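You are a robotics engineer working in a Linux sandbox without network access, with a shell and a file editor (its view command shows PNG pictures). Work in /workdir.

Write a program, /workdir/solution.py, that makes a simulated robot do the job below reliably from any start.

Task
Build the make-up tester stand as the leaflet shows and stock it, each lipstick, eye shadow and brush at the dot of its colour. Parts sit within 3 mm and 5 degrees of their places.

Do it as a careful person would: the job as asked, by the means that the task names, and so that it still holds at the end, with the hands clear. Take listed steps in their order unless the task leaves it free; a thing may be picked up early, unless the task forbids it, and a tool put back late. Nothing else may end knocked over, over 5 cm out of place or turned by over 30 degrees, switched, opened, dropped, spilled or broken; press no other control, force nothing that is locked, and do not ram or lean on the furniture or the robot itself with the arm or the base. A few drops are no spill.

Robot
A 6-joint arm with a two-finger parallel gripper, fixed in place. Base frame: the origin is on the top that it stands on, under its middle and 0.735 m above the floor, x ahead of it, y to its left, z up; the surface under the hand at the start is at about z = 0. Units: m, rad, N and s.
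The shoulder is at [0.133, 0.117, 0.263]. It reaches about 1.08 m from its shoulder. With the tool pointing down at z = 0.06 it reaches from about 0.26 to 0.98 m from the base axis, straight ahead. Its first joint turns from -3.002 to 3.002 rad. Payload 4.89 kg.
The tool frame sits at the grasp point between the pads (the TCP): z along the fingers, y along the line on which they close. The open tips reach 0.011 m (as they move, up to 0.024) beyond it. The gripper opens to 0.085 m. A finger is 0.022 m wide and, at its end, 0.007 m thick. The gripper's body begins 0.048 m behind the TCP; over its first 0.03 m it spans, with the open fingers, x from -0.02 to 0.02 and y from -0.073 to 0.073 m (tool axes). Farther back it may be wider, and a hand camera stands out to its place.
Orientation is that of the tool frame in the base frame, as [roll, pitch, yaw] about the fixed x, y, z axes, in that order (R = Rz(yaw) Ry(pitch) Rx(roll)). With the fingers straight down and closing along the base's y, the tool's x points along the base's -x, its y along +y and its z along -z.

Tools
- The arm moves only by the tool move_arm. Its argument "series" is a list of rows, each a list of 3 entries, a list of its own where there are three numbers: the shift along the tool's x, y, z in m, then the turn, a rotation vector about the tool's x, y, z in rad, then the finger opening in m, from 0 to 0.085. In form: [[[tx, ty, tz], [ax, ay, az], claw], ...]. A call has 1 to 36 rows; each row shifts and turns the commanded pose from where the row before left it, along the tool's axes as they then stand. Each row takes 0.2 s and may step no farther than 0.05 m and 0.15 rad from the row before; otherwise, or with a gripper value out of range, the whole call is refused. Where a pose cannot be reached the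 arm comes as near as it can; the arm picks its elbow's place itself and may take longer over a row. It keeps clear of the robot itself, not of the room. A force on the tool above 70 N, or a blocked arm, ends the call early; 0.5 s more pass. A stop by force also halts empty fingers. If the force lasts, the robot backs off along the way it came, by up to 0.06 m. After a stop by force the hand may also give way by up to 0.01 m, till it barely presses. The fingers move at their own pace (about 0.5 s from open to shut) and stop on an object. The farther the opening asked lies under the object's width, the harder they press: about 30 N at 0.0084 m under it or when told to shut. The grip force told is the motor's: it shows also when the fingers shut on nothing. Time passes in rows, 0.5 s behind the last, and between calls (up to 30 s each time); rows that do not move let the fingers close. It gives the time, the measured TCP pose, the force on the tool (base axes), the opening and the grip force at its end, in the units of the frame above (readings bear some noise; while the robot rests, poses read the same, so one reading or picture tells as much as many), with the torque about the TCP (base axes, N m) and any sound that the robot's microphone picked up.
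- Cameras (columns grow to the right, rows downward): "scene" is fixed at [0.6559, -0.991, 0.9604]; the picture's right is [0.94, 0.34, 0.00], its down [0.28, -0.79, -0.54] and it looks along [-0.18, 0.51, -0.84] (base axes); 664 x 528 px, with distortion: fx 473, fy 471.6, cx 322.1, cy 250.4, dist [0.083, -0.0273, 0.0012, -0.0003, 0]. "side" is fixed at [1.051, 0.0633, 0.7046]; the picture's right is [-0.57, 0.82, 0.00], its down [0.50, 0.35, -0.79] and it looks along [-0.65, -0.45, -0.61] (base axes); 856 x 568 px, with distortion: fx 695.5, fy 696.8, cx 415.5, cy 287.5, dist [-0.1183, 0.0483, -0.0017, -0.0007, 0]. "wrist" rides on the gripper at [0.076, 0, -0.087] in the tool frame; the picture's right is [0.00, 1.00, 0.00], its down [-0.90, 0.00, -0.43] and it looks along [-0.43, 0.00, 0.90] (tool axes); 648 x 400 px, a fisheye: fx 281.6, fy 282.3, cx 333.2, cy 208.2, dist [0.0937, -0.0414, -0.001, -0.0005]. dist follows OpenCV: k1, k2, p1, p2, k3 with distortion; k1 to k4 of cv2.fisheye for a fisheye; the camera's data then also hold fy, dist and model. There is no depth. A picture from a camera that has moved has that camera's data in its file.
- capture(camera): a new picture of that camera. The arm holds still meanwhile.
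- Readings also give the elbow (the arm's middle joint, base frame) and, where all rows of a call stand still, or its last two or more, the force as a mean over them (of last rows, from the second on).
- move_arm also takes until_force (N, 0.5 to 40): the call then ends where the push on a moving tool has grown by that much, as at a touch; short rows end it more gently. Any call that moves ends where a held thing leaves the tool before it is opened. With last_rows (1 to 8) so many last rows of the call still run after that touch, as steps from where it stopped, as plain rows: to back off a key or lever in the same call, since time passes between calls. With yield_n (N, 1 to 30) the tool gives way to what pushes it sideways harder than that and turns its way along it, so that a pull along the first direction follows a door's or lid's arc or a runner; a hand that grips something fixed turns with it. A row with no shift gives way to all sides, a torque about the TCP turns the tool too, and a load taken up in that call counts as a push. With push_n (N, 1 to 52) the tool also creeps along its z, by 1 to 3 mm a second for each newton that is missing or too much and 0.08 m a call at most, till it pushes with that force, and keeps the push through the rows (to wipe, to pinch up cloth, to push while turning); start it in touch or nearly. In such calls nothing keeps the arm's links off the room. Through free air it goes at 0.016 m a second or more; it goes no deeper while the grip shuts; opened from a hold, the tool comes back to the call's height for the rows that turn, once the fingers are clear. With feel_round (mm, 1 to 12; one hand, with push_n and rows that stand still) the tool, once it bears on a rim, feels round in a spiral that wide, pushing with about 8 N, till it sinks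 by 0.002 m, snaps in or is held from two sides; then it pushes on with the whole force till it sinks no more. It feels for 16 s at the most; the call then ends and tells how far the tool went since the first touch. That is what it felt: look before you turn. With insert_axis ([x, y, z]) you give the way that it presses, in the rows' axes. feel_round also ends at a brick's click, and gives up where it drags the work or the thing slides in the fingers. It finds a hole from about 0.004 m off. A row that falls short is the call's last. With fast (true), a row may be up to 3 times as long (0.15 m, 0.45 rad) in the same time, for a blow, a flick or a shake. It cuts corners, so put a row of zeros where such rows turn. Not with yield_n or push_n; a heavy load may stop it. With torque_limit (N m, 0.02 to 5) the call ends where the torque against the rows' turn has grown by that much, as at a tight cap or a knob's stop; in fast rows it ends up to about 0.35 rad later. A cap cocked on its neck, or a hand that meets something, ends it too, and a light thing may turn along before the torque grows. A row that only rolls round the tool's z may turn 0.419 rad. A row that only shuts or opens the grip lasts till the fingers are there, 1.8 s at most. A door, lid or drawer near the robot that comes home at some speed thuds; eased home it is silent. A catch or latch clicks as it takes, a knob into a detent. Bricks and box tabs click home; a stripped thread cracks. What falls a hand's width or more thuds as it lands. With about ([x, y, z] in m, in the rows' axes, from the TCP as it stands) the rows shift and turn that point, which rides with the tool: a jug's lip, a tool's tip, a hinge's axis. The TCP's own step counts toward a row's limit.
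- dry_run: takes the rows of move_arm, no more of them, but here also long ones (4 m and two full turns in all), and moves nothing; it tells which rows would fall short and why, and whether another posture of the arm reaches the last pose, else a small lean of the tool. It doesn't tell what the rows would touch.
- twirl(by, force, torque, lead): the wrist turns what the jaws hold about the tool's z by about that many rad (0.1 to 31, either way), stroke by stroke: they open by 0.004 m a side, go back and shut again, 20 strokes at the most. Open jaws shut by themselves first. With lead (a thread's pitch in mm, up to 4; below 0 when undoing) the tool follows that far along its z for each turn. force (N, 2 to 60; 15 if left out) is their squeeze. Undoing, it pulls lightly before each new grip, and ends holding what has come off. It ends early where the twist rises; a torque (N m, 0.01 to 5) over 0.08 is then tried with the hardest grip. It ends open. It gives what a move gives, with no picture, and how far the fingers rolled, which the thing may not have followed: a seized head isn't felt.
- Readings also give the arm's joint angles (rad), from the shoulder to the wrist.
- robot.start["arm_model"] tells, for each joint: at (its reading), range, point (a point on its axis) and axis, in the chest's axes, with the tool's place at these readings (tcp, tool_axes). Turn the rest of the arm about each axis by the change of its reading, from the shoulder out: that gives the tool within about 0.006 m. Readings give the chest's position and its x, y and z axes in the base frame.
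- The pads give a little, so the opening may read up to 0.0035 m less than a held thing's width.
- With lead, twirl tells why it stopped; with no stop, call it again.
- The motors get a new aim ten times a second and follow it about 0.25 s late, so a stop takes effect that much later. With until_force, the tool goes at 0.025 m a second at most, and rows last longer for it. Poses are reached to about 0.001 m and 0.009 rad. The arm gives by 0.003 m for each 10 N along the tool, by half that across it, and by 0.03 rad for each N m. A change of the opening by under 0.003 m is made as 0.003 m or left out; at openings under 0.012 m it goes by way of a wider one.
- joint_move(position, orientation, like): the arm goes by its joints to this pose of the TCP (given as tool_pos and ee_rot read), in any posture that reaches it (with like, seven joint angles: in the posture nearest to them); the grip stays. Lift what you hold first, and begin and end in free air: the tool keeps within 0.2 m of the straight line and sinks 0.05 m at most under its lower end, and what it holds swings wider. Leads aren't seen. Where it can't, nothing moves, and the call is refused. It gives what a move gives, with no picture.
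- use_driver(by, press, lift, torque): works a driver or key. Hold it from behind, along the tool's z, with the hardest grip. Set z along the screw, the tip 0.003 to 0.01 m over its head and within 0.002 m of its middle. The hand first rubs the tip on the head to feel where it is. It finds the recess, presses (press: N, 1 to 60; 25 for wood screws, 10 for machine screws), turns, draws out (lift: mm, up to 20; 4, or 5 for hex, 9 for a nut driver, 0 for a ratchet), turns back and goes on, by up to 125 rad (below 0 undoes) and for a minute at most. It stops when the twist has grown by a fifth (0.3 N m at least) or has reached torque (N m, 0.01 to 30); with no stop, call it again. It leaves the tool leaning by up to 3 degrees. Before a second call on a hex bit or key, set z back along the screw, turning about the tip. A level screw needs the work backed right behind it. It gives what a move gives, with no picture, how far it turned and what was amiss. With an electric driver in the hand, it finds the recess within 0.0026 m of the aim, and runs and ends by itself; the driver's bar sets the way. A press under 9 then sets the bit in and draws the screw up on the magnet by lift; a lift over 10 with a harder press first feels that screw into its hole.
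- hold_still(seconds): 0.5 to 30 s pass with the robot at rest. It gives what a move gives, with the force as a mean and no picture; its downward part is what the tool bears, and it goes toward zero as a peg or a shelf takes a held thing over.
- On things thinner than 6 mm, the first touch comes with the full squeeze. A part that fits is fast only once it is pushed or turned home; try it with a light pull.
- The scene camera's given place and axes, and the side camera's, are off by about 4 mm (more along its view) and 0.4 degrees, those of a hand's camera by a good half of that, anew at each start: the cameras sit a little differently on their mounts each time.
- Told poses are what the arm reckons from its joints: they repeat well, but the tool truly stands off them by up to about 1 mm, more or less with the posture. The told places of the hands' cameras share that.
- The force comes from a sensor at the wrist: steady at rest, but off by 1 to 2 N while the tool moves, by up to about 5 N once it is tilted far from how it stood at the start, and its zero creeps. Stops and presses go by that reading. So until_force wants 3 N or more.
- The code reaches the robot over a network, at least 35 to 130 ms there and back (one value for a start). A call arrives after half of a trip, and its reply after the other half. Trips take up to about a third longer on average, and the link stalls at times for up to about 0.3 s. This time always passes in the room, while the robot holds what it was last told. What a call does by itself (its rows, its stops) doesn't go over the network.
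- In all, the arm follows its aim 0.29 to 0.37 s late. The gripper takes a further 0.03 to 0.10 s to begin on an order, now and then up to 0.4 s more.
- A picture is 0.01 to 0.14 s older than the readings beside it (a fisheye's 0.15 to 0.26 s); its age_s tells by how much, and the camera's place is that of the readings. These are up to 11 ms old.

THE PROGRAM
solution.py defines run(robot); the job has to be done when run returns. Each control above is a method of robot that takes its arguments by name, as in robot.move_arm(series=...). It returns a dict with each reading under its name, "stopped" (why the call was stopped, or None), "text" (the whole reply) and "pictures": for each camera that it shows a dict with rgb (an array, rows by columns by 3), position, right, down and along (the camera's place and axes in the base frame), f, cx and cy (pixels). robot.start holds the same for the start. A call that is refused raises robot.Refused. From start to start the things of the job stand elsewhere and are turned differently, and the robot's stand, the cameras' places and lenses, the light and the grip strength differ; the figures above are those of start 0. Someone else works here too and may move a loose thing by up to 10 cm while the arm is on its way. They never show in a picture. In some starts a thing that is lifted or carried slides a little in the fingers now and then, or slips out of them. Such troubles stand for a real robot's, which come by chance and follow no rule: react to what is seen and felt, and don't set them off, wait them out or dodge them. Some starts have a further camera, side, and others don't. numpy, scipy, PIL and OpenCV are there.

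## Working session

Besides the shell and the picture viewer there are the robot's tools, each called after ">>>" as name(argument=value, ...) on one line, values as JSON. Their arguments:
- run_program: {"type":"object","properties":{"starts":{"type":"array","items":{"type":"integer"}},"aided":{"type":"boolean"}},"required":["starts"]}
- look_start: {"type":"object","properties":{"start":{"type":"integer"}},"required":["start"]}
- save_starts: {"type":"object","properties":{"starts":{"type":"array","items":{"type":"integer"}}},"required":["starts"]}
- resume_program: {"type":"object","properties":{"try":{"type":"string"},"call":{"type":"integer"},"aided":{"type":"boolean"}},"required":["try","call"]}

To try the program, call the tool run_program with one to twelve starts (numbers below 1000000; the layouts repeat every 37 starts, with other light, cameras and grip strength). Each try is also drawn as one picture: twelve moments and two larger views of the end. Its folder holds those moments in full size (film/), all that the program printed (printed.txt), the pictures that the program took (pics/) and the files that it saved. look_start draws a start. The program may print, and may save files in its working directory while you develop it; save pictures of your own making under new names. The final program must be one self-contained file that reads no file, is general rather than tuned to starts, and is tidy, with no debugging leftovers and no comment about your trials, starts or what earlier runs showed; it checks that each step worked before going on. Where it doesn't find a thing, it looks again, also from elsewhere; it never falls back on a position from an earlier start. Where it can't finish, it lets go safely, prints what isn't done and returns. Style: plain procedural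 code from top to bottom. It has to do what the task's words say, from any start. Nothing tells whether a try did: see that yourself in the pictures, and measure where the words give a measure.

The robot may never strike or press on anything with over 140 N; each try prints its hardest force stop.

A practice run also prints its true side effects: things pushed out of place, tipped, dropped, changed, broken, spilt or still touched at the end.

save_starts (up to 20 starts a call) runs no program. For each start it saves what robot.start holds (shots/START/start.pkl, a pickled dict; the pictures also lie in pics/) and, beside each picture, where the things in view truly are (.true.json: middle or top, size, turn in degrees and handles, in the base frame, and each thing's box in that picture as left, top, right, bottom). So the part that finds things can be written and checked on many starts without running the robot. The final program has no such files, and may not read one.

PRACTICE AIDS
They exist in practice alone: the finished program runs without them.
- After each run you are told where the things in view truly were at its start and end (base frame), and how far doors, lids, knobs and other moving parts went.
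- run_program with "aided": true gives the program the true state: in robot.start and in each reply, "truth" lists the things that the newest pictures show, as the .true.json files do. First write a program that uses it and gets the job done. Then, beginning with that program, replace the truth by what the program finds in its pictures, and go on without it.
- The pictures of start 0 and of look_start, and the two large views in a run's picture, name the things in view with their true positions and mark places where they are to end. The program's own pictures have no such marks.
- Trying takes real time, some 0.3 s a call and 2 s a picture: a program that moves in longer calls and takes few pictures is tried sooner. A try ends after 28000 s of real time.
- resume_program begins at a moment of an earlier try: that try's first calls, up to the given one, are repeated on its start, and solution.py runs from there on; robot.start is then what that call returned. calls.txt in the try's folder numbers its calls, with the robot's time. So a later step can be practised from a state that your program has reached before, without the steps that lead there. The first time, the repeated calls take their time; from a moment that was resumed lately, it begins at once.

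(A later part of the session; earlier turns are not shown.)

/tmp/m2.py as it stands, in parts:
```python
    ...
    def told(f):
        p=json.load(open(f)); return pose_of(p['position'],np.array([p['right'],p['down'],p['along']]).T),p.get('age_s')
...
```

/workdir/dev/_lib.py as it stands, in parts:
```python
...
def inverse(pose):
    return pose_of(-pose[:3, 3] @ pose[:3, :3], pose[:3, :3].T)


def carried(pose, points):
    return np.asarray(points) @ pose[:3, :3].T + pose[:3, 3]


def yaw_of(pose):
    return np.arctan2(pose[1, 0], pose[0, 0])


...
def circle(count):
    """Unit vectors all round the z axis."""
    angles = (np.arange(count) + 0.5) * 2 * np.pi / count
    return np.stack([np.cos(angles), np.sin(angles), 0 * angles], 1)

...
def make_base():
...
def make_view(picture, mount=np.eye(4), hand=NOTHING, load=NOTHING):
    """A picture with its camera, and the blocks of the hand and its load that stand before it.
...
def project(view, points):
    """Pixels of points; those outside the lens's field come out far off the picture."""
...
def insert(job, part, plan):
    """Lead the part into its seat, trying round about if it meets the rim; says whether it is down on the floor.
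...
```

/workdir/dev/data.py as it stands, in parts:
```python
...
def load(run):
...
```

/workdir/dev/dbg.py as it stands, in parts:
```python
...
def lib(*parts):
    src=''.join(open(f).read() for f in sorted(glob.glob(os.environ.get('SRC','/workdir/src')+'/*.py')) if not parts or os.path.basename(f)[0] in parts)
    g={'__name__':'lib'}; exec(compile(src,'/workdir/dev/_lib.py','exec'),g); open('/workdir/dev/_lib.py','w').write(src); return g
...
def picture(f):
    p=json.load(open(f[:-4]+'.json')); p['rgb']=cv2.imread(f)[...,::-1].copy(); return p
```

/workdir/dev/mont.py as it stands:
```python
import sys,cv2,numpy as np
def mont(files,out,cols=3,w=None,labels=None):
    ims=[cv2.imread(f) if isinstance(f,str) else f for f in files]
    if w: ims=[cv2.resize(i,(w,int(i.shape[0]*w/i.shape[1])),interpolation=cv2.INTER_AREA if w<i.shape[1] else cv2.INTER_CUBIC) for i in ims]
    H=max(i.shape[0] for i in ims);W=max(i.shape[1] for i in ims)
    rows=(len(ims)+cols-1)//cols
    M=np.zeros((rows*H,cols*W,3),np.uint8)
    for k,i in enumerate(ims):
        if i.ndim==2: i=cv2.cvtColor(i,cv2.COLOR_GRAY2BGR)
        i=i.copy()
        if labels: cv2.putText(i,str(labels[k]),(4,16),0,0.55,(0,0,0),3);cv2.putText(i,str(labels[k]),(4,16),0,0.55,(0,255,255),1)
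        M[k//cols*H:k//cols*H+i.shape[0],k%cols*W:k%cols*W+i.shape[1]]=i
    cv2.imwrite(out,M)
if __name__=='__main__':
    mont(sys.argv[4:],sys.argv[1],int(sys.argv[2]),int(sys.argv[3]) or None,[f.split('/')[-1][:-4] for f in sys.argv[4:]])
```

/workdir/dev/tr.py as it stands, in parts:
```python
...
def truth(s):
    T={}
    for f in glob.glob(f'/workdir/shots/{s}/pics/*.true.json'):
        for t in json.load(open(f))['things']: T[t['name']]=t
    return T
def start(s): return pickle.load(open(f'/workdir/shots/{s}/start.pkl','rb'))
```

View /workdir/v/a.png

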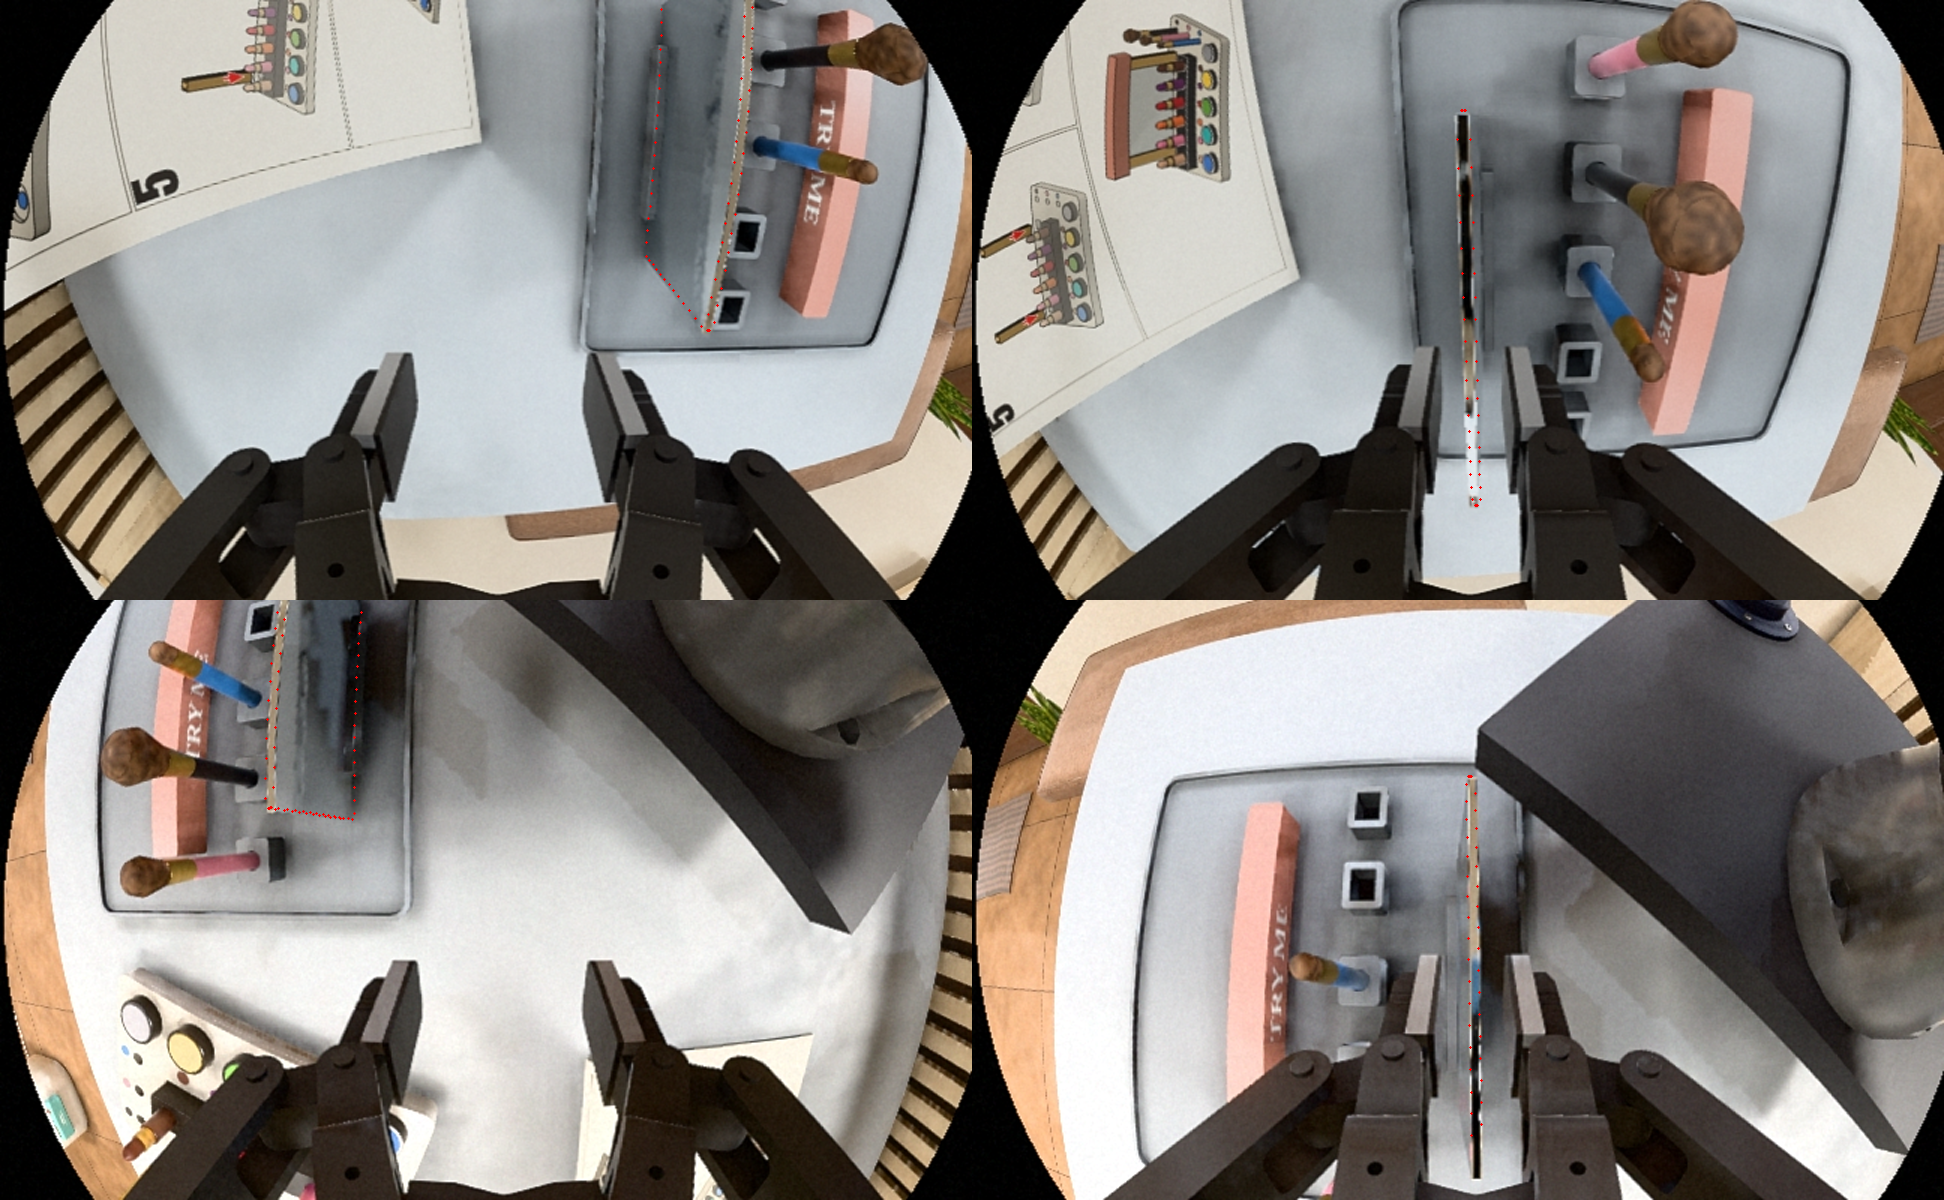

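```bash
cd /workdir && cat > dev/t25.py <<'E'
from data import *
ims=[];lab=[]
for s,ns in ((150,(355,358,360,365)),(154,(364,366,368,373))):
    job,D,V=load(f'046_start{s}')
    m=[p for p in job.parts if p.kind=='mirror'][0]
    I=[i for i,e in enumerate(D['log']) if e['load']=='mirror']
    e=D['log'][I[-1]]
    print(s,'hold',e['hold'].round(4)[:3])
    seat=None
    def show(f,v,hand,name):
        im=cv2.resize(cv2.imread(f),None,fx=3,fy=3,interpolation=cv2.INTER_CUBIC)
        for q in carried(hand@e['hold'],np.array([(x,y,z) for x in(-.077,.077) for y in (-.006,.006) for z in (0,.103)])):
            cv2.circle(im,np.int32(project(v,q)*3+1),2,(0,0,255),-1)
        for n in('left post','right post'):
            for q in carried(e['poses'][n],np.array([(x,y,.1347) for x in(-.009,.009) for y in (-.0068,.0068)])):
                cv2.circle(im,np.int32(project(v,q)*3+1),2,(0,255,0),-1)
        ims.append(im[100:900,870:1130]); lab.append(name)
        print(name,((inverse(e['poses']['base'])@hand@e['hold'])[:3,3]*1000).round(1),np.degrees(yaw_of(inverse(e['poses']['base'])@hand@e['hold'])).round(2))
    for i in I: show(V[i].file,V[i],D['log'][i]['hand'],f'ok {s}')
    for n in ns:
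        f=f'/workdir/runs/045_start{s}/pics/{n}_wrist.png'
        p=picture(f); v=make_view(p,job.mount); hand=v.told@inverse(job.camera)
        show(f,v,hand,f'bad {n}')
mont(ims,'../v/a.png',7,None,lab)
E
cd dev && python3 t25.py
```

```text
150 hold [[ 1.000e+00  0.000e+00  7.800e-03 -7.000e-04]
 [ 0.000e+00 -1.000e+00 -0.000e+00  0.000e+00]
 [ 7.800e-03  0.000e+00 -1.000e+00  1.013e-01]]
ok 150 [ 68.3  18.4 202. ] 179.9
ok 150 [ 69.  108.1 202.6] 179.85
ok 150 [-21.8  62.1 171.6] 179.85
bad 355 [ 69.4  18.7 203.8] 179.91
bad 358 [ 68.1 108.2 203.1] 179.89
bad 360 [-21.8  62.  171.7] 179.92
bad 365 [-20.9  62.8 179.6] 179.93
154 hold [[-0.7885 -0.      0.615  -0.0725]
 [ 0.      1.      0.     -0.    ]
 [-0.615   0.     -0.7885  0.0783]]
ok 154 [-123.3  107.9  136.9] 179.8
ok 154 [-123.9   17.9  138.2] -179.92
ok 154 [-22.1  62.8 171. ] -179.95
bad 364 [ 82.4  19.  137.8] -0.23
bad 366 [ 81.1 109.2 137.9] -0.1
bad 368 [-21.1  63.9 171.1] -0.09
bad 373 [-20.3  63.2 179.1] -0.59
```

View /workdir/v/a.png

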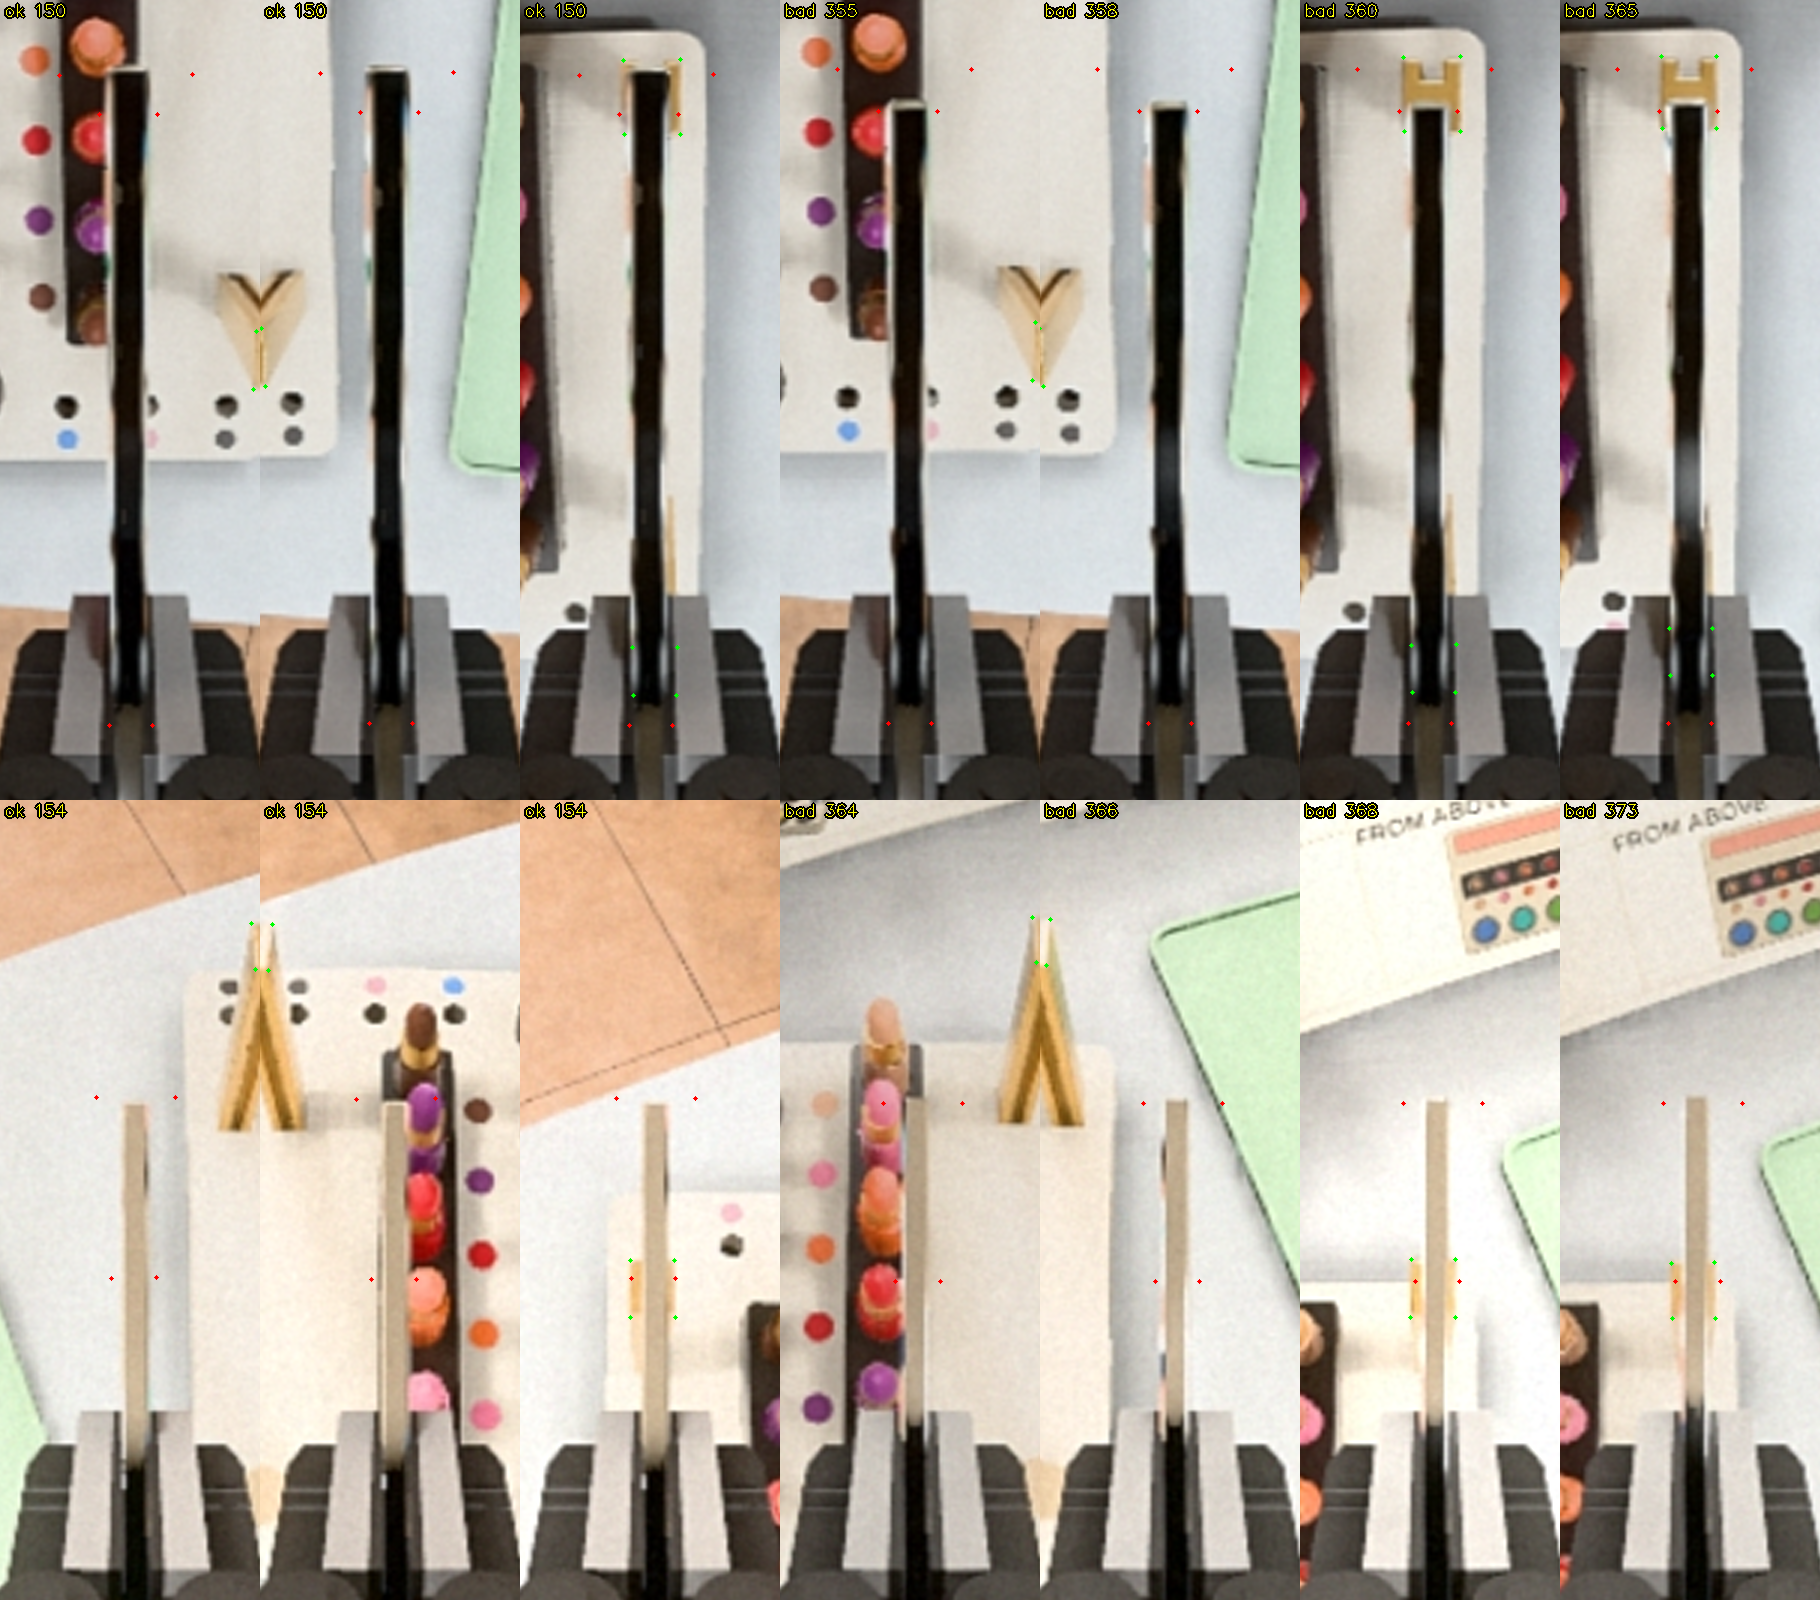

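```bash
cd /workdir && cat > dev/ends.py <<'E'
"""usage: ends.py RUN start... : the stand in the last wrist pictures that show it and in the film's last frame"""
import sys,glob,json,re,numpy as np,cv2
sys.path.insert(0,'/workdir/dev')
from mont import mont
from dbg import picture,lib,truth
L=lib(); globals().update({k:v for k,v in L.items() if not k.startswith('__')}); ims=[];lab=[]
base=make_base()
for s in map(int,sys.argv[3:]):
    r=f'/workdir/runs/{sys.argv[1]}_start{s}'
    v=make_view(picture(r+'/pics/000_scene.png'))
    B=json.load(open('/workdir/dev/bases.json'))[str(s%37)]
    c=project(v,np.array([*B,.07]))
    f=sorted(glob.glob(r+'/film/*.png'))[-1]; im=cv2.imread(f); k=im.shape[1]/v.image.shape[1]
    x,y=np.int32(c*k)+300; w=int(95*k)
    im=cv2.copyMakeBorder(im,300,300,300,300,0)
    ims.append(cv2.resize(im[y-w:y+w,x-w:x+w],(320,320),interpolation=cv2.INTER_CUBIC)); lab.append(f'{s} end')
    P=sorted(glob.glob(r+'/pics/*_wrist.png')); got=[]
    for f in P[::-1]:
        v=make_view(picture(f)); c=project(v,np.array([*B,.07]))
        if np.abs(c-(333,160)).max()<90:
            im=cv2.copyMakeBorder(cv2.imread(f),300,300,300,300,0); x,y=np.int32(np.ravel(c))+300
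            got.append((im[y-160:y+160,x-160:x+160],f'{s} {f.split("/")[-1][:3]}'))
        if len(got)==2: break
    for im,l in got+[(np.zeros((320,320,3),np.uint8),'')]*(2-len(got)): ims.append(im); lab.append(l)
mont(ims,'/workdir/v/'+sys.argv[2]+'.png',6,None,lab)
E
cat dev/tr.py; ls shots | wc -l; python3 - <<'E'
import sys,json; sys.path.insert(0,'/workdir/dev')
from tr import truth
print(truth(0).keys()); print(truth(0)['tester stand base'])
E
```

```text
import json,glob,pickle
def truth(s):
    T={}
    for f in glob.glob(f'/workdir/shots/{s}/pics/*.true.json'):
        for t in json.load(open(f))['things']: T[t['name']]=t
    return T
def start(s): return pickle.load(open(f'/workdir/shots/{s}/start.pkl','rb'))
195
dict_keys(['tester stand base', 'lipstick riser', 'beige lipstick', 'pink lipstick', 'orange lipstick', 'red lipstick', 'purple lipstick', 'brown lipstick', 'blue eye shadow', 'teal eye shadow', 'green eye shadow', 'yellow eye shadow', 'grey eye shadow', 'bronzer brush', 'blush brush', 'eye brush'])
{'name': 'tester stand base', 'centre': [0.409, -0.456, 0.012], 'size': [0.27, 0.164, 0.023], 'yaw': 91.0, 'tilt': 0, 'foot_top_z': [0.0, 0.023], 'box': [243, 204, 346, 319]}
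```

```bash
cd /workdir && python3 - <<'E'
import sys,json; sys.path.insert(0,'/workdir/dev')
from tr import truth
import os
B={}
for s in sorted(map(int,os.listdir('shots'))):
    T=truth(s)
    if 'tester stand base' in T: B.setdefault(str(s%37),T['tester stand base']['centre'][:2])
print(len(B)); json.dump(B,open('dev/bases.json','w'))
E
python3 dev/ends.py 045 a 149 150 151 152 153 154 155 156 157 158 159 160
```

```text
37
```

View /workdir/v/a.png

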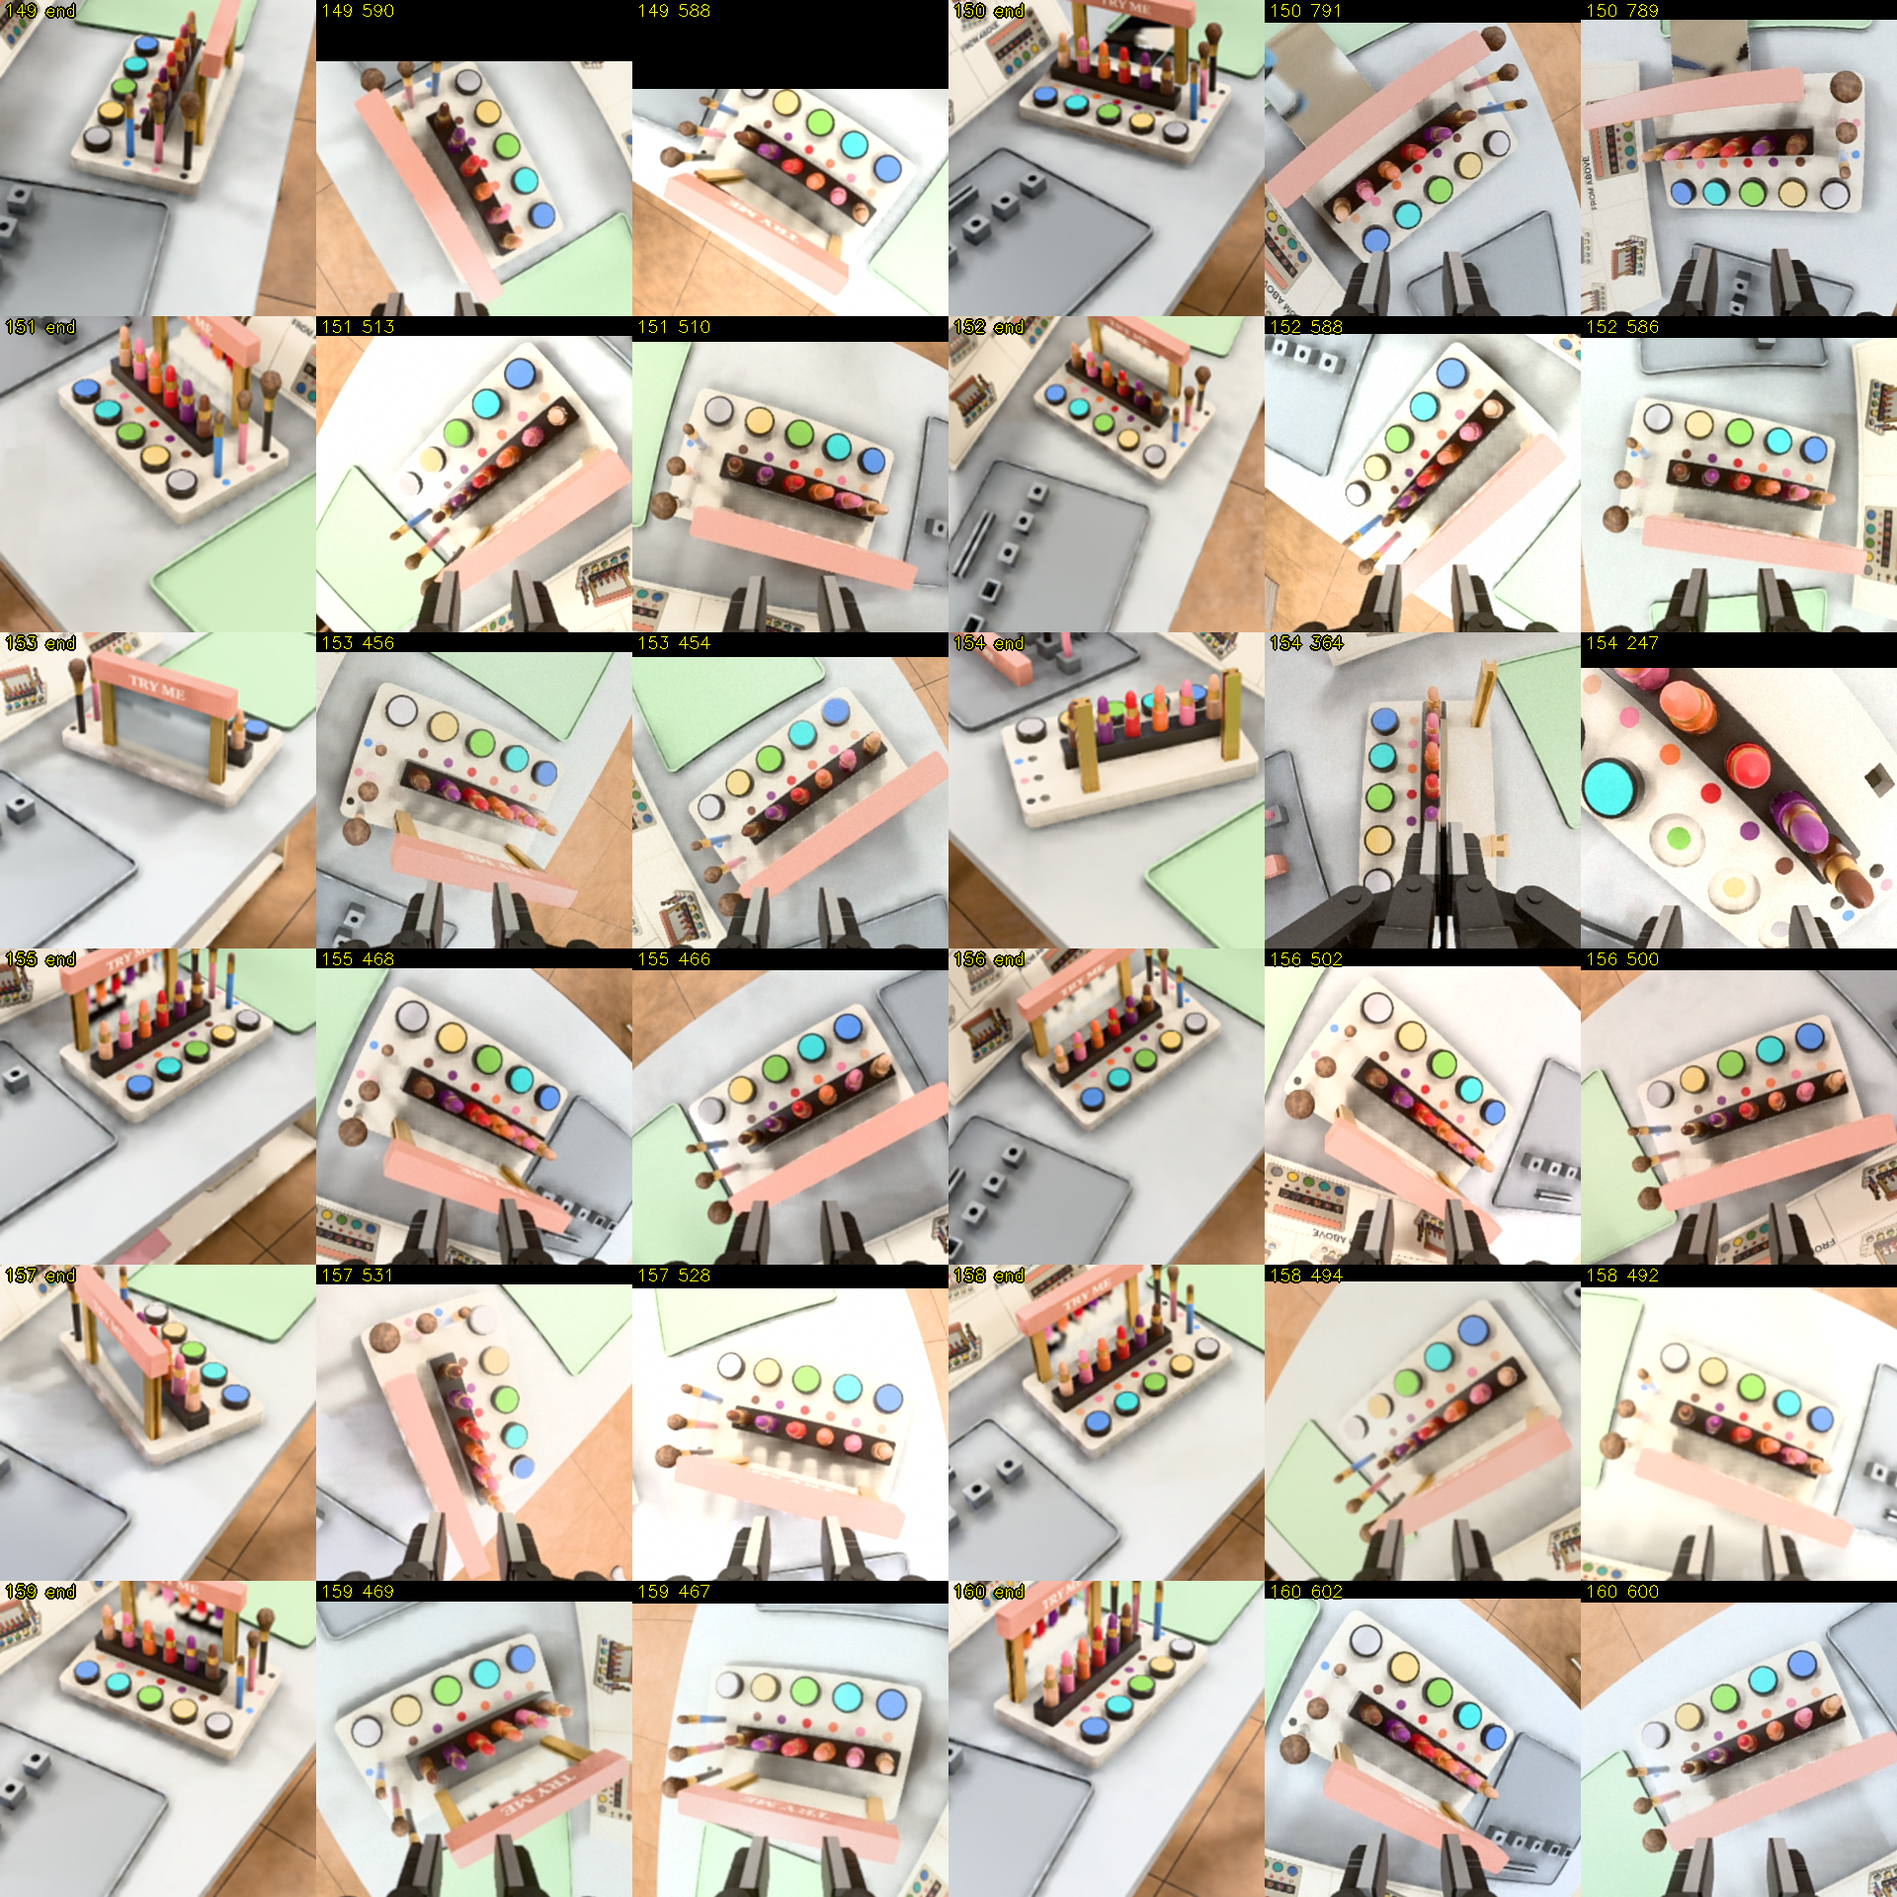

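```bash
cd /workdir && python3 - <<'E'
import glob,re
n=0;rows=[]
for f in sorted(glob.glob('runs/*/notes.txt')):
    t=open(f).read()
    m=re.search(r'===== mirror\n(.*?)(=====|\Z)',t,re.S)
    if not m: continue
    b=m.group(1); T=re.findall(r'touch (\d+) (\w+) (\[.*?\]) (\[.*?\]) (\[.*?\])',b)
    pl=re.findall(r'plan mirror (\S+) (\S+)',b); S=re.findall(r'sits\? mirror (\[.*?\]) (\S+) (\S+) (\S+) (\S+)',b)
    if not T: continue
    n+=1
    print(f.split('/')[1],'tilt',[round(float(p[1])) for p in pl],'n',len(T),T[0][2],T[0][3],T[0][4],'sits',[(s[3][:4],s[4][:4]) for s in S])
print(n)
E
```

```text
011_start0 tilt [0] n 1 [-1.2275, 0.5549, -3.9111] [-0.2, -0.6, 0.6] [0.07, -0.04, 0.02] sits []
011_start7 tilt [0] n 13 [-0.1525, 0.499, 103.0928] [1.6, 0.1, 1.2] [-0.04, 0.2, 0.02] sits []
012_start17 tilt [15] n 1 [-0.6076, -0.4269, -0.0417] [-0.4, 0.8, 0.0] [-0.02, -0.14, 0.05] sits [('0.70', '0.32')]
012_start3 tilt [30] n 2 [0.2696, -0.2998, 2.522] [0.1, -0.6, 1.8] [0.09, 0.01, 0.0] sits [('0.77', '0.39')]
012_start8 tilt [0] n 1 [-0.8037, -0.0993, -0.8479] [0.6, 0.5, 2.3] [-0.23, 0.09, 0.03] sits [('0.82', '0.41')]
013_start39 tilt [0] n 1 [-0.258, 1.1418, 0.7282] [-1.1, -0.2, 1.2] [-0.02, -0.17, -0.01] sits [('0.65', '0.41')]
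013_start41 tilt [0] n 1 [0.5014, 0.2715, -0.4768] [-0.5, 0.1, 0.8] [0.03, -0.09, 0.01] sits [('0.78', '0.39')]
013_start42 tilt [0] n 1 [-0.5215, -0.171, -1.1903] [1.1, -0.6, 0.9] [0.06, -0.03, -0.01] sits [('0.68', '0.34')]
013_start46 tilt [15] n 1 [-0.7188, 0.1554, 0.1097] [1.0, -0.4, -1.4] [0.08, 0.16, 0.03] sits [('0.50', '0.25')]
013_start51 tilt [0] n 1 [-0.2508, -0.7486, 0.0692] [1.0, -0.5, 0.6] [0.06, 0.09, -0.01] sits [('0.82', '0.41')]
013_start52 tilt [0] n 1 [-0.2444, -0.0589, -1.1285] [-1.1, 0.4, 0.0] [0.0, -0.14, 0.0] sits [('0.56', '0.28')]
013_start53 tilt [0] n 1 [0.9866, -0.6006, -0.6728] [-0.5, -0.2, -1.1] [0.06, -0.05, 0.02] sits [('0.62', '0.31')]
014_start1 tilt [0] n 1 [-0.9579, 0.9477, -0.8797] [1.0, 0.1, -0.6] [-0.03, 0.11, 0.02] sits [('0.75', '0.39')]
014_start39 tilt [0] n 1 [0.8345, 0.9775, -1.8094] [-0.5, 0.5, 1.4] [-0.05, -0.09, 0.0] sits [('0.78', '0.39')]
014_start43 tilt [15] n 1 [-0.4138, -0.0731, 0.313] [1.4, -0.4, 1.6] [0.01, 0.14, -0.03] sits [('0.68', '0.23')]
014_start50 tilt [0] n 4 [-0.303, 0.7065, 10.7303] [1.0, -0.2, -1.5] [0.06, 0.02, 0.04] sits [('0.65', '0.33')]
014_start52 tilt [0] n 1 [0.1067, 0.1738, -0.8889] [-0.3, -0.2, -1.2] [0.05, -0.03, -0.01] sits [('0.52', '0.26')]
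014_start53 tilt [0] n 1 [0.2036, -0.6199, -1.1591] [-0.4, -0.1, 0.1] [-0.02, -0.13, 0.02] sits [('0.63', '0.32')]
016_start39 tilt [0] n 1 [-0.1815, 0.3021, -0.1836] [-0.9, 0.6, 1.8] [-0.01, -0.17, 0.0] sits [('0.74', '0.46')]
016_start42 tilt [0] n 1 [1.389, -0.1076, 0.5087] [1.4, -2.8, 0.3] [-0.1, -0.05, -0.01] sits [('0.66', '0.33')]
016_start53 tilt [0] n 2 [0.1862, -0.3774, 117.2266] [-0.6, -0.1, -0.9] [0.01, -0.09, 0.01] sits []
017_start53 tilt [0] n 1 [0.373, -0.6848, 0.0683] [-0.8, -0.7, 0.4] [0.1, -0.08, -0.01] sits [('0.65', '0.33')]
017_start55 tilt [15] n 1 [-0.561, 0.2037, -0.9629] [0.5, 0.7, 0.1] [-0.06, -0.01, 0.02] sits [('0.74', '0.37')]
017_start56 tilt [15] n 1 [-0.6362, -0.5447, -1.4279] [0.4, 1.0, 0.2] [-0.21, -0.01, 0.0] sits [('0.63', '0.26')]
017_start57 tilt [15] n 1 [-0.7406, -0.4792, -0.6728] [-1.3, -0.9, 0.5] [0.14, -0.12, -0.01] sits [('0.91', '0.41')]
017_start58 tilt [0] n 1 [0.0628, -0.2378, 1.2633] [-0.1, -0.1, -0.7] [0.03, 0.0, 0.02] sits [('0.63', '0.32')]
017_start59 tilt [0] n 1 [-0.6641, 0.4106, -1.319] [0.3, 0.6, 0.1] [-0.15, 0.1, 0.05] sits [('0.68', '0.34')]
018_start60 tilt [0] n 1 [0.1317, 0.53, -0.7333] [-0.3, 0.7, 3.5] [0.28, -0.01, -0.01] sits [('0.74', '0.37')]
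018_start62 tilt [0] n 1 [-0.3836, -0.0069, 0.4259] [-0.3, -0.3, 1.1] [0.04, 0.01, 0.01] sits [('0.76', '0.38')]
018_start63 tilt [0] n 1 [0.2994, -0.8209, -1.5057] [-0.6, 0.5, 0.4] [-0.08, -0.19, 0.02] sits [('0.70', '0.35')]
018_start64 tilt [30] n 1 [0.7202, 0.1946, -1.2925] [0.4, 0.2, 1.0] [0.07, 0.15, 0.03] sits [('0.38', '0.20'), ('0.41', '0.30'), ('0.49', '0.29')]
018_start65 tilt [15] n 1 [0.2149, 0.5288, -0.0992] [0.3, 0.4, 0.5] [-0.07, 0.04, 0.01] sits [('0.66', '0.33')]
018_start66 tilt [0] n 1 [-0.4965, 0.9119, -0.3007] [0.5, 0.5, 0.8] [-0.16, -0.08, 0.01] sits [('0.80', '0.41')]
018_start67 tilt [15] n 2 [-0.4449, -1.2211, 5.7824] [1.2, 0.5, 2.6] [-0.06, 0.1, 0.03] sits [('0.74', '0.38')]
018_start68 tilt [0] n 1 [-0.6656, -0.1013, -1.8154] [-0.1, 0.4, 0.5] [-0.08, -0.02, -0.01] sits [('0.67', '0.34')]
018_start69 tilt [0, 15] n 1 [0.0324, 0.352, -0.6458] [-1.5, -0.1, 1.3] [0.01, -0.2, 0.01] sits [('0.70', '0.35')]
018_start70 tilt [15] n 1 [-0.1669, 0.0897, -0.9038] [0.7, -0.2, 0.5] [0.0, 0.02, 0.0] sits [('0.72', '0.27')]
019_start61 tilt [15] n 1 [0.2573, 0.444, -0.6689] [-0.4, 1.1, 0.2] [-0.19, -0.14, 0.02] sits [('0.65', '0.33')]
019_start64 tilt [30] n 1 [0.3123, -0.4494, -1.0815] [0.0, 0.4, -0.1] [0.04, 0.06, 0.05] sits [('0.66', '0.34')]
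019_start71 tilt [8] n 1 [0.1159, 0.408, -1.128] [0.5, 1.0, 1.3] [-0.08, 0.07, -0.01] sits [('0.84', '0.50')]
020_start72 tilt [0] n 1 [-0.034, -0.6969, 0.8586] [0.8, -2.2, -0.8] [-0.09, 0.0, 0.0] sits [('0.65', '0.33')]
020_start73 tilt [15] n 1 [-0.281, -0.3997, 0.2553] [1.3, -0.5, 0.1] [0.12, 0.14, -0.05] sits [('0.73', '0.37')]
020_start75 tilt [0] n 1 [-0.051, -1.3207, -1.3459] [-0.3, -0.1, -0.1] [0.01, 0.0, 0.02] sits [('0.75', '0.38')]
020_start76 tilt [0] n 1 [0.1644, 0.922, 0.1918] [0.0, -0.2, 1.3] [0.05, 0.07, 0.0] sits [('0.85', '0.55')]
020_start77 tilt [30] n 1 [-0.1049, 0.236, -0.2961] [2.1, 0.4, 0.6] [-0.04, 0.31, -0.14] sits [('0.70', '0.37')]
020_start78 tilt [0] n 1 [0.9663, -0.8452, 1.2704] [0.1, -0.4, 0.1] [0.02, 0.14, 0.02] sits [('0.87', '0.45')]
020_start79 tilt [0] n 1 [-0.1443, -0.094, -0.7058] [-0.7, 0.7, 1.1] [0.03, -0.04, -0.02] sits [('0.84', '0.42')]
020_start80 tilt [38] n 1 [-0.5754, 0.0751, 0.0067] [1.6, 0.0, -0.8] [-0.09, 0.06, -0.08] sits [('0.73', '0.37')]
020_start81 tilt [0] n 1 [-0.5009, -0.3333, -0.852] [-0.8, 0.1, 0.7] [-0.06, -0.14, 0.0] sits [('0.66', '0.33')]
020_start82 tilt [0] n 1 [-1.25, -0.2751, -1.0572] [0.6, 0.3, 3.0] [0.28, 0.03, 0.02] sits [('0.69', '0.35')]
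020_start83 tilt [15] n 2 [0.2592, -0.1363, 2.9636] [0.3, -0.3, 2.3] [0.05, 0.05, 0.06] sits [('0.69', '0.35')]
021_start72 tilt [0] n 1 [0.4091, 0.5631, -0.689] [0.7, -0.4, 0.3] [0.08, 0.07, -0.03] sits [('0.72', '0.36')]
021_start78 tilt [0] n 1 [-0.6942, 0.5213, -0.7016] [0.0, 0.2, 1.0] [0.03, -0.01, 0.02] sits [('0.81', '0.49')]
021_start81 tilt [0] n 1 [-0.3092, -0.2963, -1.3787] [-0.5, -1.1, -0.6] [-0.14, -0.1, -0.02] sits [('0.60', '0.30')]
021_start84 tilt [8] n 1 [0.9561, 0.4375, 0.1528] [0.0, -0.3, -0.6] [-0.06, -0.1, -0.01] sits [('0.78', '0.39')]
021_start86 tilt [0] n 1 [-0.9159, -0.7101, -1.1659] [0.0, 0.9, 1.2] [-0.11, 0.11, 0.02] sits [('0.79', '0.40')]
021_start87 tilt [0] n 1 [0.1205, 0.6969, 0.3003] [0.2, 0.3, 2.2] [0.21, -0.03, -0.01] sits [('0.58', '0.29')]
021_start88 tilt [0] n 1 [-0.5481, -0.7415, -0.7605] [0.6, 0.3, 1.7] [-0.16, -0.05, 0.02] sits [('0.76', '0.38')]
021_start89 tilt [0] n 1 [0.2933, -0.8847, 0.2474] [-0.3, 0.2, 2.1] [0.11, -0.05, 0.02] sits [('0.53', '0.27')]
021_start90 tilt [0] n 1 [-0.1189, -0.0808, -0.0084] [-0.4, -0.9, 1.4] [0.15, -0.14, 0.01] sits [('0.72', '0.37')]
021_start91 tilt [15] n 1 [-0.0711, 0.4788, -1.2984] [-0.5, 0.6, 0.1] [-0.13, -0.03, 0.09] sits [('0.77', '0.38')]
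021_start92 tilt [15] n 1 [-0.1774, 0.2838, 0.1969] [0.0, -0.1, -0.1] [0.0, 0.0, 0.03] sits [('0.75', '0.38')]
026_start100 tilt [0] n 1 [0.7741, -0.6367, -0.4293] [-0.6, -0.4, 0.0] [0.04, -0.17, 0.01] sits [('0.69', '0.34')]
026_start383 tilt [0] n 1 [0.2475, -0.19, -0.3016] [0.9, 0.9, -0.4] [-0.11, 0.1, 0.01] sits [('0.65', '0.34')]
026_start397 tilt [30] n 1 [0.5103, -0.6332, 0.272] [-0.9, 0.4, -1.1] [0.07, 0.06, -0.03] sits [('0.77', '0.39')]
026_start85 tilt [15] n 1 [0.4509, -0.5112, 0.2091] [-0.8, -0.3, 1.5] [-0.03, -0.04, 0.04] sits [('0.66', '0.33')]
026_start93 tilt [15] n 1 [-0.0176, 0.1089, -0.9183] [0.4, -0.3, 0.0] [-0.05, 0.02, 0.01] sits [('0.59', '0.26')]
026_start94 tilt [15] n 1 [-0.0791, 0.3214, 0.2824] [1.4, 0.4, 0.6] [-0.11, 0.12, 0.03] sits [('0.67', '0.30')]
026_start95 tilt [0] n 1 [0.1295, -0.489, -0.2802] [1.2, -0.1, 0.2] [0.04, 0.2, 0.02] sits [('0.67', '0.34')]
026_start96 tilt [0] n 1 [-0.2675, -0.2608, -1.0092] [0.2, 0.5, 0.0] [-0.02, -0.06, 0.01] sits [('0.76', '0.38')]
026_start97 tilt [0] n 1 [-1.2484, 0.0044, -2.1751] [-0.1, 0.3, 1.6] [0.14, -0.03, 0.03] sits [('0.67', '0.34')]
026_start99 tilt [0] n 1 [0.9198, 0.5141, -0.6914] [-0.9, 0.2, 0.6] [0.01, -0.1, 0.01] sits [('0.72', '0.37')]
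029_start101 tilt [30] n 1 [0.2783, -0.5293, 0.5865] [-0.6, -1.4, 1.5] [0.14, -0.06, -0.07] sits [('0.70', '0.37')]
029_start102 tilt [15] n 1 [-0.8321, 0.1702, -0.7273] [0.8, 1.8, -2.2] [-0.18, 0.14, 0.04] sits [('0.62', '0.33')]
029_start103 tilt [0] n 1 [-0.2694, 0.6609, 1.0588] [0.5, 0.2, 0.9] [0.0, -0.06, 0.04] sits [('0.69', '0.35')]
029_start104 tilt [15] n 1 [-0.2272, -0.8556, 0.5645] [-0.3, -0.9, 0.6] [0.05, -0.07, 0.01] sits [('0.66', '0.34')]
029_start105 tilt [0] n 1 [0.4119, 0.3214, -1.8158] [0.4, -0.3, 1.0] [0.23, 0.09, 0.0] sits [('0.71', '0.36')]
029_start106 tilt [0] n 1 [-0.0937, -0.1567, -0.2839] [0.5, -0.3, 0.6] [0.04, 0.06, -0.02] sits [('0.69', '0.42')]
029_start107 tilt [23] n 1 [-0.2417, 0.23, -0.2943] [0.8, -0.1, 1.9] [-0.15, 0.31, -0.07] sits [('0.86', '0.55')]
029_start108 tilt [8] n 2 [0.1845, -1.0103, 4.2618] [0.6, 0.1, -1.1] [-0.12, -0.04, -0.01] sits [('0.71', '0.32')]
029_start109 tilt [0] n 2 [0.0116, 0.7247, 6.0116] [0.4, -0.3, 0.9] [0.06, 0.06, 0.0] sits [('0.88', '0.45')]
029_start110 tilt [15] n 1 [-0.3705, 0.0826, -1.1614] [-0.4, 0.9, 2.7] [-0.14, 0.05, 0.04] sits [('0.79', '0.40')]
029_start111 tilt [0] n 1 [0.5309, -0.5743, 0.902] [0.3, -0.9, -0.2] [0.16, 0.04, -0.02] sits [('0.66', '0.32')]
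029_start136 tilt [0] n 1 [0.5066, -0.0049, 0.9187] [-0.1, -0.1, 0.6] [-0.01, 0.05, -0.01] sits [('0.75', '0.38')]
031_start339 tilt [38] n 1 [0.1073, 0.0983, 0.5009] [1.5, -0.5, 0.0] [0.19, 0.22, 0.07] sits [('0.70', '0.35')]
031_start343 tilt [8] n 1 [0.1765, 0.3403, 0.8749] [-0.3, 1.0, 0.3] [-0.16, -0.04, 0.05] sits [('0.80', '0.41')]
031_start353 tilt [15] n 1 [-0.3902, -0.782, -1.238] [-0.7, 0.5, 0.7] [-0.15, -0.16, 0.0] sits [('0.70', '0.32')]
031_start399 tilt [0] n 1 [0.5275, -0.4242, 0.1801] [1.1, -0.2, -1.3] [0.03, 0.17, 0.01] sits [('0.70', '0.36')]
037_start121 tilt [8] n 1 [0.6657, 0.4271, -0.3153] [0.9, -0.4, -0.2] [-0.07, -0.15, -0.11] sits [('0.76', '0.39')]
037_start369 tilt [15] n 1 [-0.4281, 0.1775, -0.2758] [0.1, 0.1, 1.7] [0.0, 0.02, -0.01] sits [('0.87', '0.44')]
037_start528 tilt [8] n 1 [-0.0549, 0.363, 0.0242] [-1.1, -0.1, 0.4] [0.09, -0.22, 0.01] sits [('0.72', '0.37')]
037_start530 tilt [0] n 1 [-0.3186, -0.1921, -2.006] [-0.3, 0.5, 0.7] [-0.11, -0.06, 0.0] sits [('0.64', '0.32')]
037_start544 tilt [0] n 1 [0.2639, -0.2717, 0.8815] [0.5, 0.2, -0.8] [0.05, 0.05, -0.03] sits [('0.57', '0.28')]
037_start554 tilt [15] n 1 [1.1996, 0.6591, 0.9029] [0.8, 0.0, -0.8] [0.03, 0.13, 0.0] sits [('0.81', '0.41')]
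037_start560 tilt [0] n 1 [0.1411, 0.6304, 0.0122] [0.0, -1.6, 1.5] [0.23, -0.03, 0.01] sits [('0.71', '0.36')]
037_start569 tilt [0] n 1 [0.006, -0.0762, -1.224] [-0.2, 0.3, 1.5] [-0.06, -0.05, 0.0] sits [('0.73', '0.37')]
037_start572 tilt [15] n 1 [-0.7434, 0.8181, -1.3285] [-0.6, 0.7, 1.2] [-0.05, -0.06, 0.01] sits [('0.75', '0.47')]
037_start573 tilt [15] n 2 [-0.3135, 0.1012, 4.0456] [0.1, 0.1, 1.0] [-0.02, 0.01, 0.02] sits [('0.74', '0.38')]
037_start585 tilt [15] n 2 [-0.0988, 0.2107, 5.2667] [0.0, -0.4, 0.0] [0.06, 0.0, -0.02] sits [('0.75', '0.38')]
037_start586 tilt [0] n 1 [-0.6023, -0.1017, 0.0968] [-0.3, 0.1, -0.4] [0.02, -0.04, 0.01] sits [('0.72', '0.36')]
039_start125 tilt [0] n 1 [1.8392, -0.5737, 0.1798] [-2.6, 2.0, 0.0] [0.1, 0.25, 0.01] sits [('0.81', '0.41')]
039_start131 tilt [15] n 1 [-1.0803, 0.6131, -0.7102] [1.2, 1.0, -0.4] [-0.07, 0.05, 0.08] sits [('0.66', '0.30')]
039_start132 tilt [0] n 1 [-0.053, -0.2044, 0.1284] [0.8, 0.1, 0.1] [-0.03, 0.06, 0.0] sits [('0.61', '0.31')]
044_start139 tilt [15] n 1 [0.6877, -0.4984, -0.5909] [-0.6, -0.1, 1.5] [-0.02, -0.09, 0.02] sits [('0.74', '0.37')]
044_start148 tilt [0] n 1 [-0.668, 0.2415, -0.5361] [-0.9, -0.1, -2.3] [0.03, -0.13, 0.02] sits [('0.75', '0.38')]
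046_start150 tilt [0] n 1 [-0.239, 1.2971, -1.0563] [-0.5, 1.3, 0.8] [-0.05, -0.07, -0.05] sits [('0.77', '0.46')]
046_start154 tilt [38] n 1 [0.3226, 0.6339, 0.3992] [-0.3, 0.0, -1.5] [-0.08, -0.05, 0.07] sits [('0.68', '0.35')]
107
```

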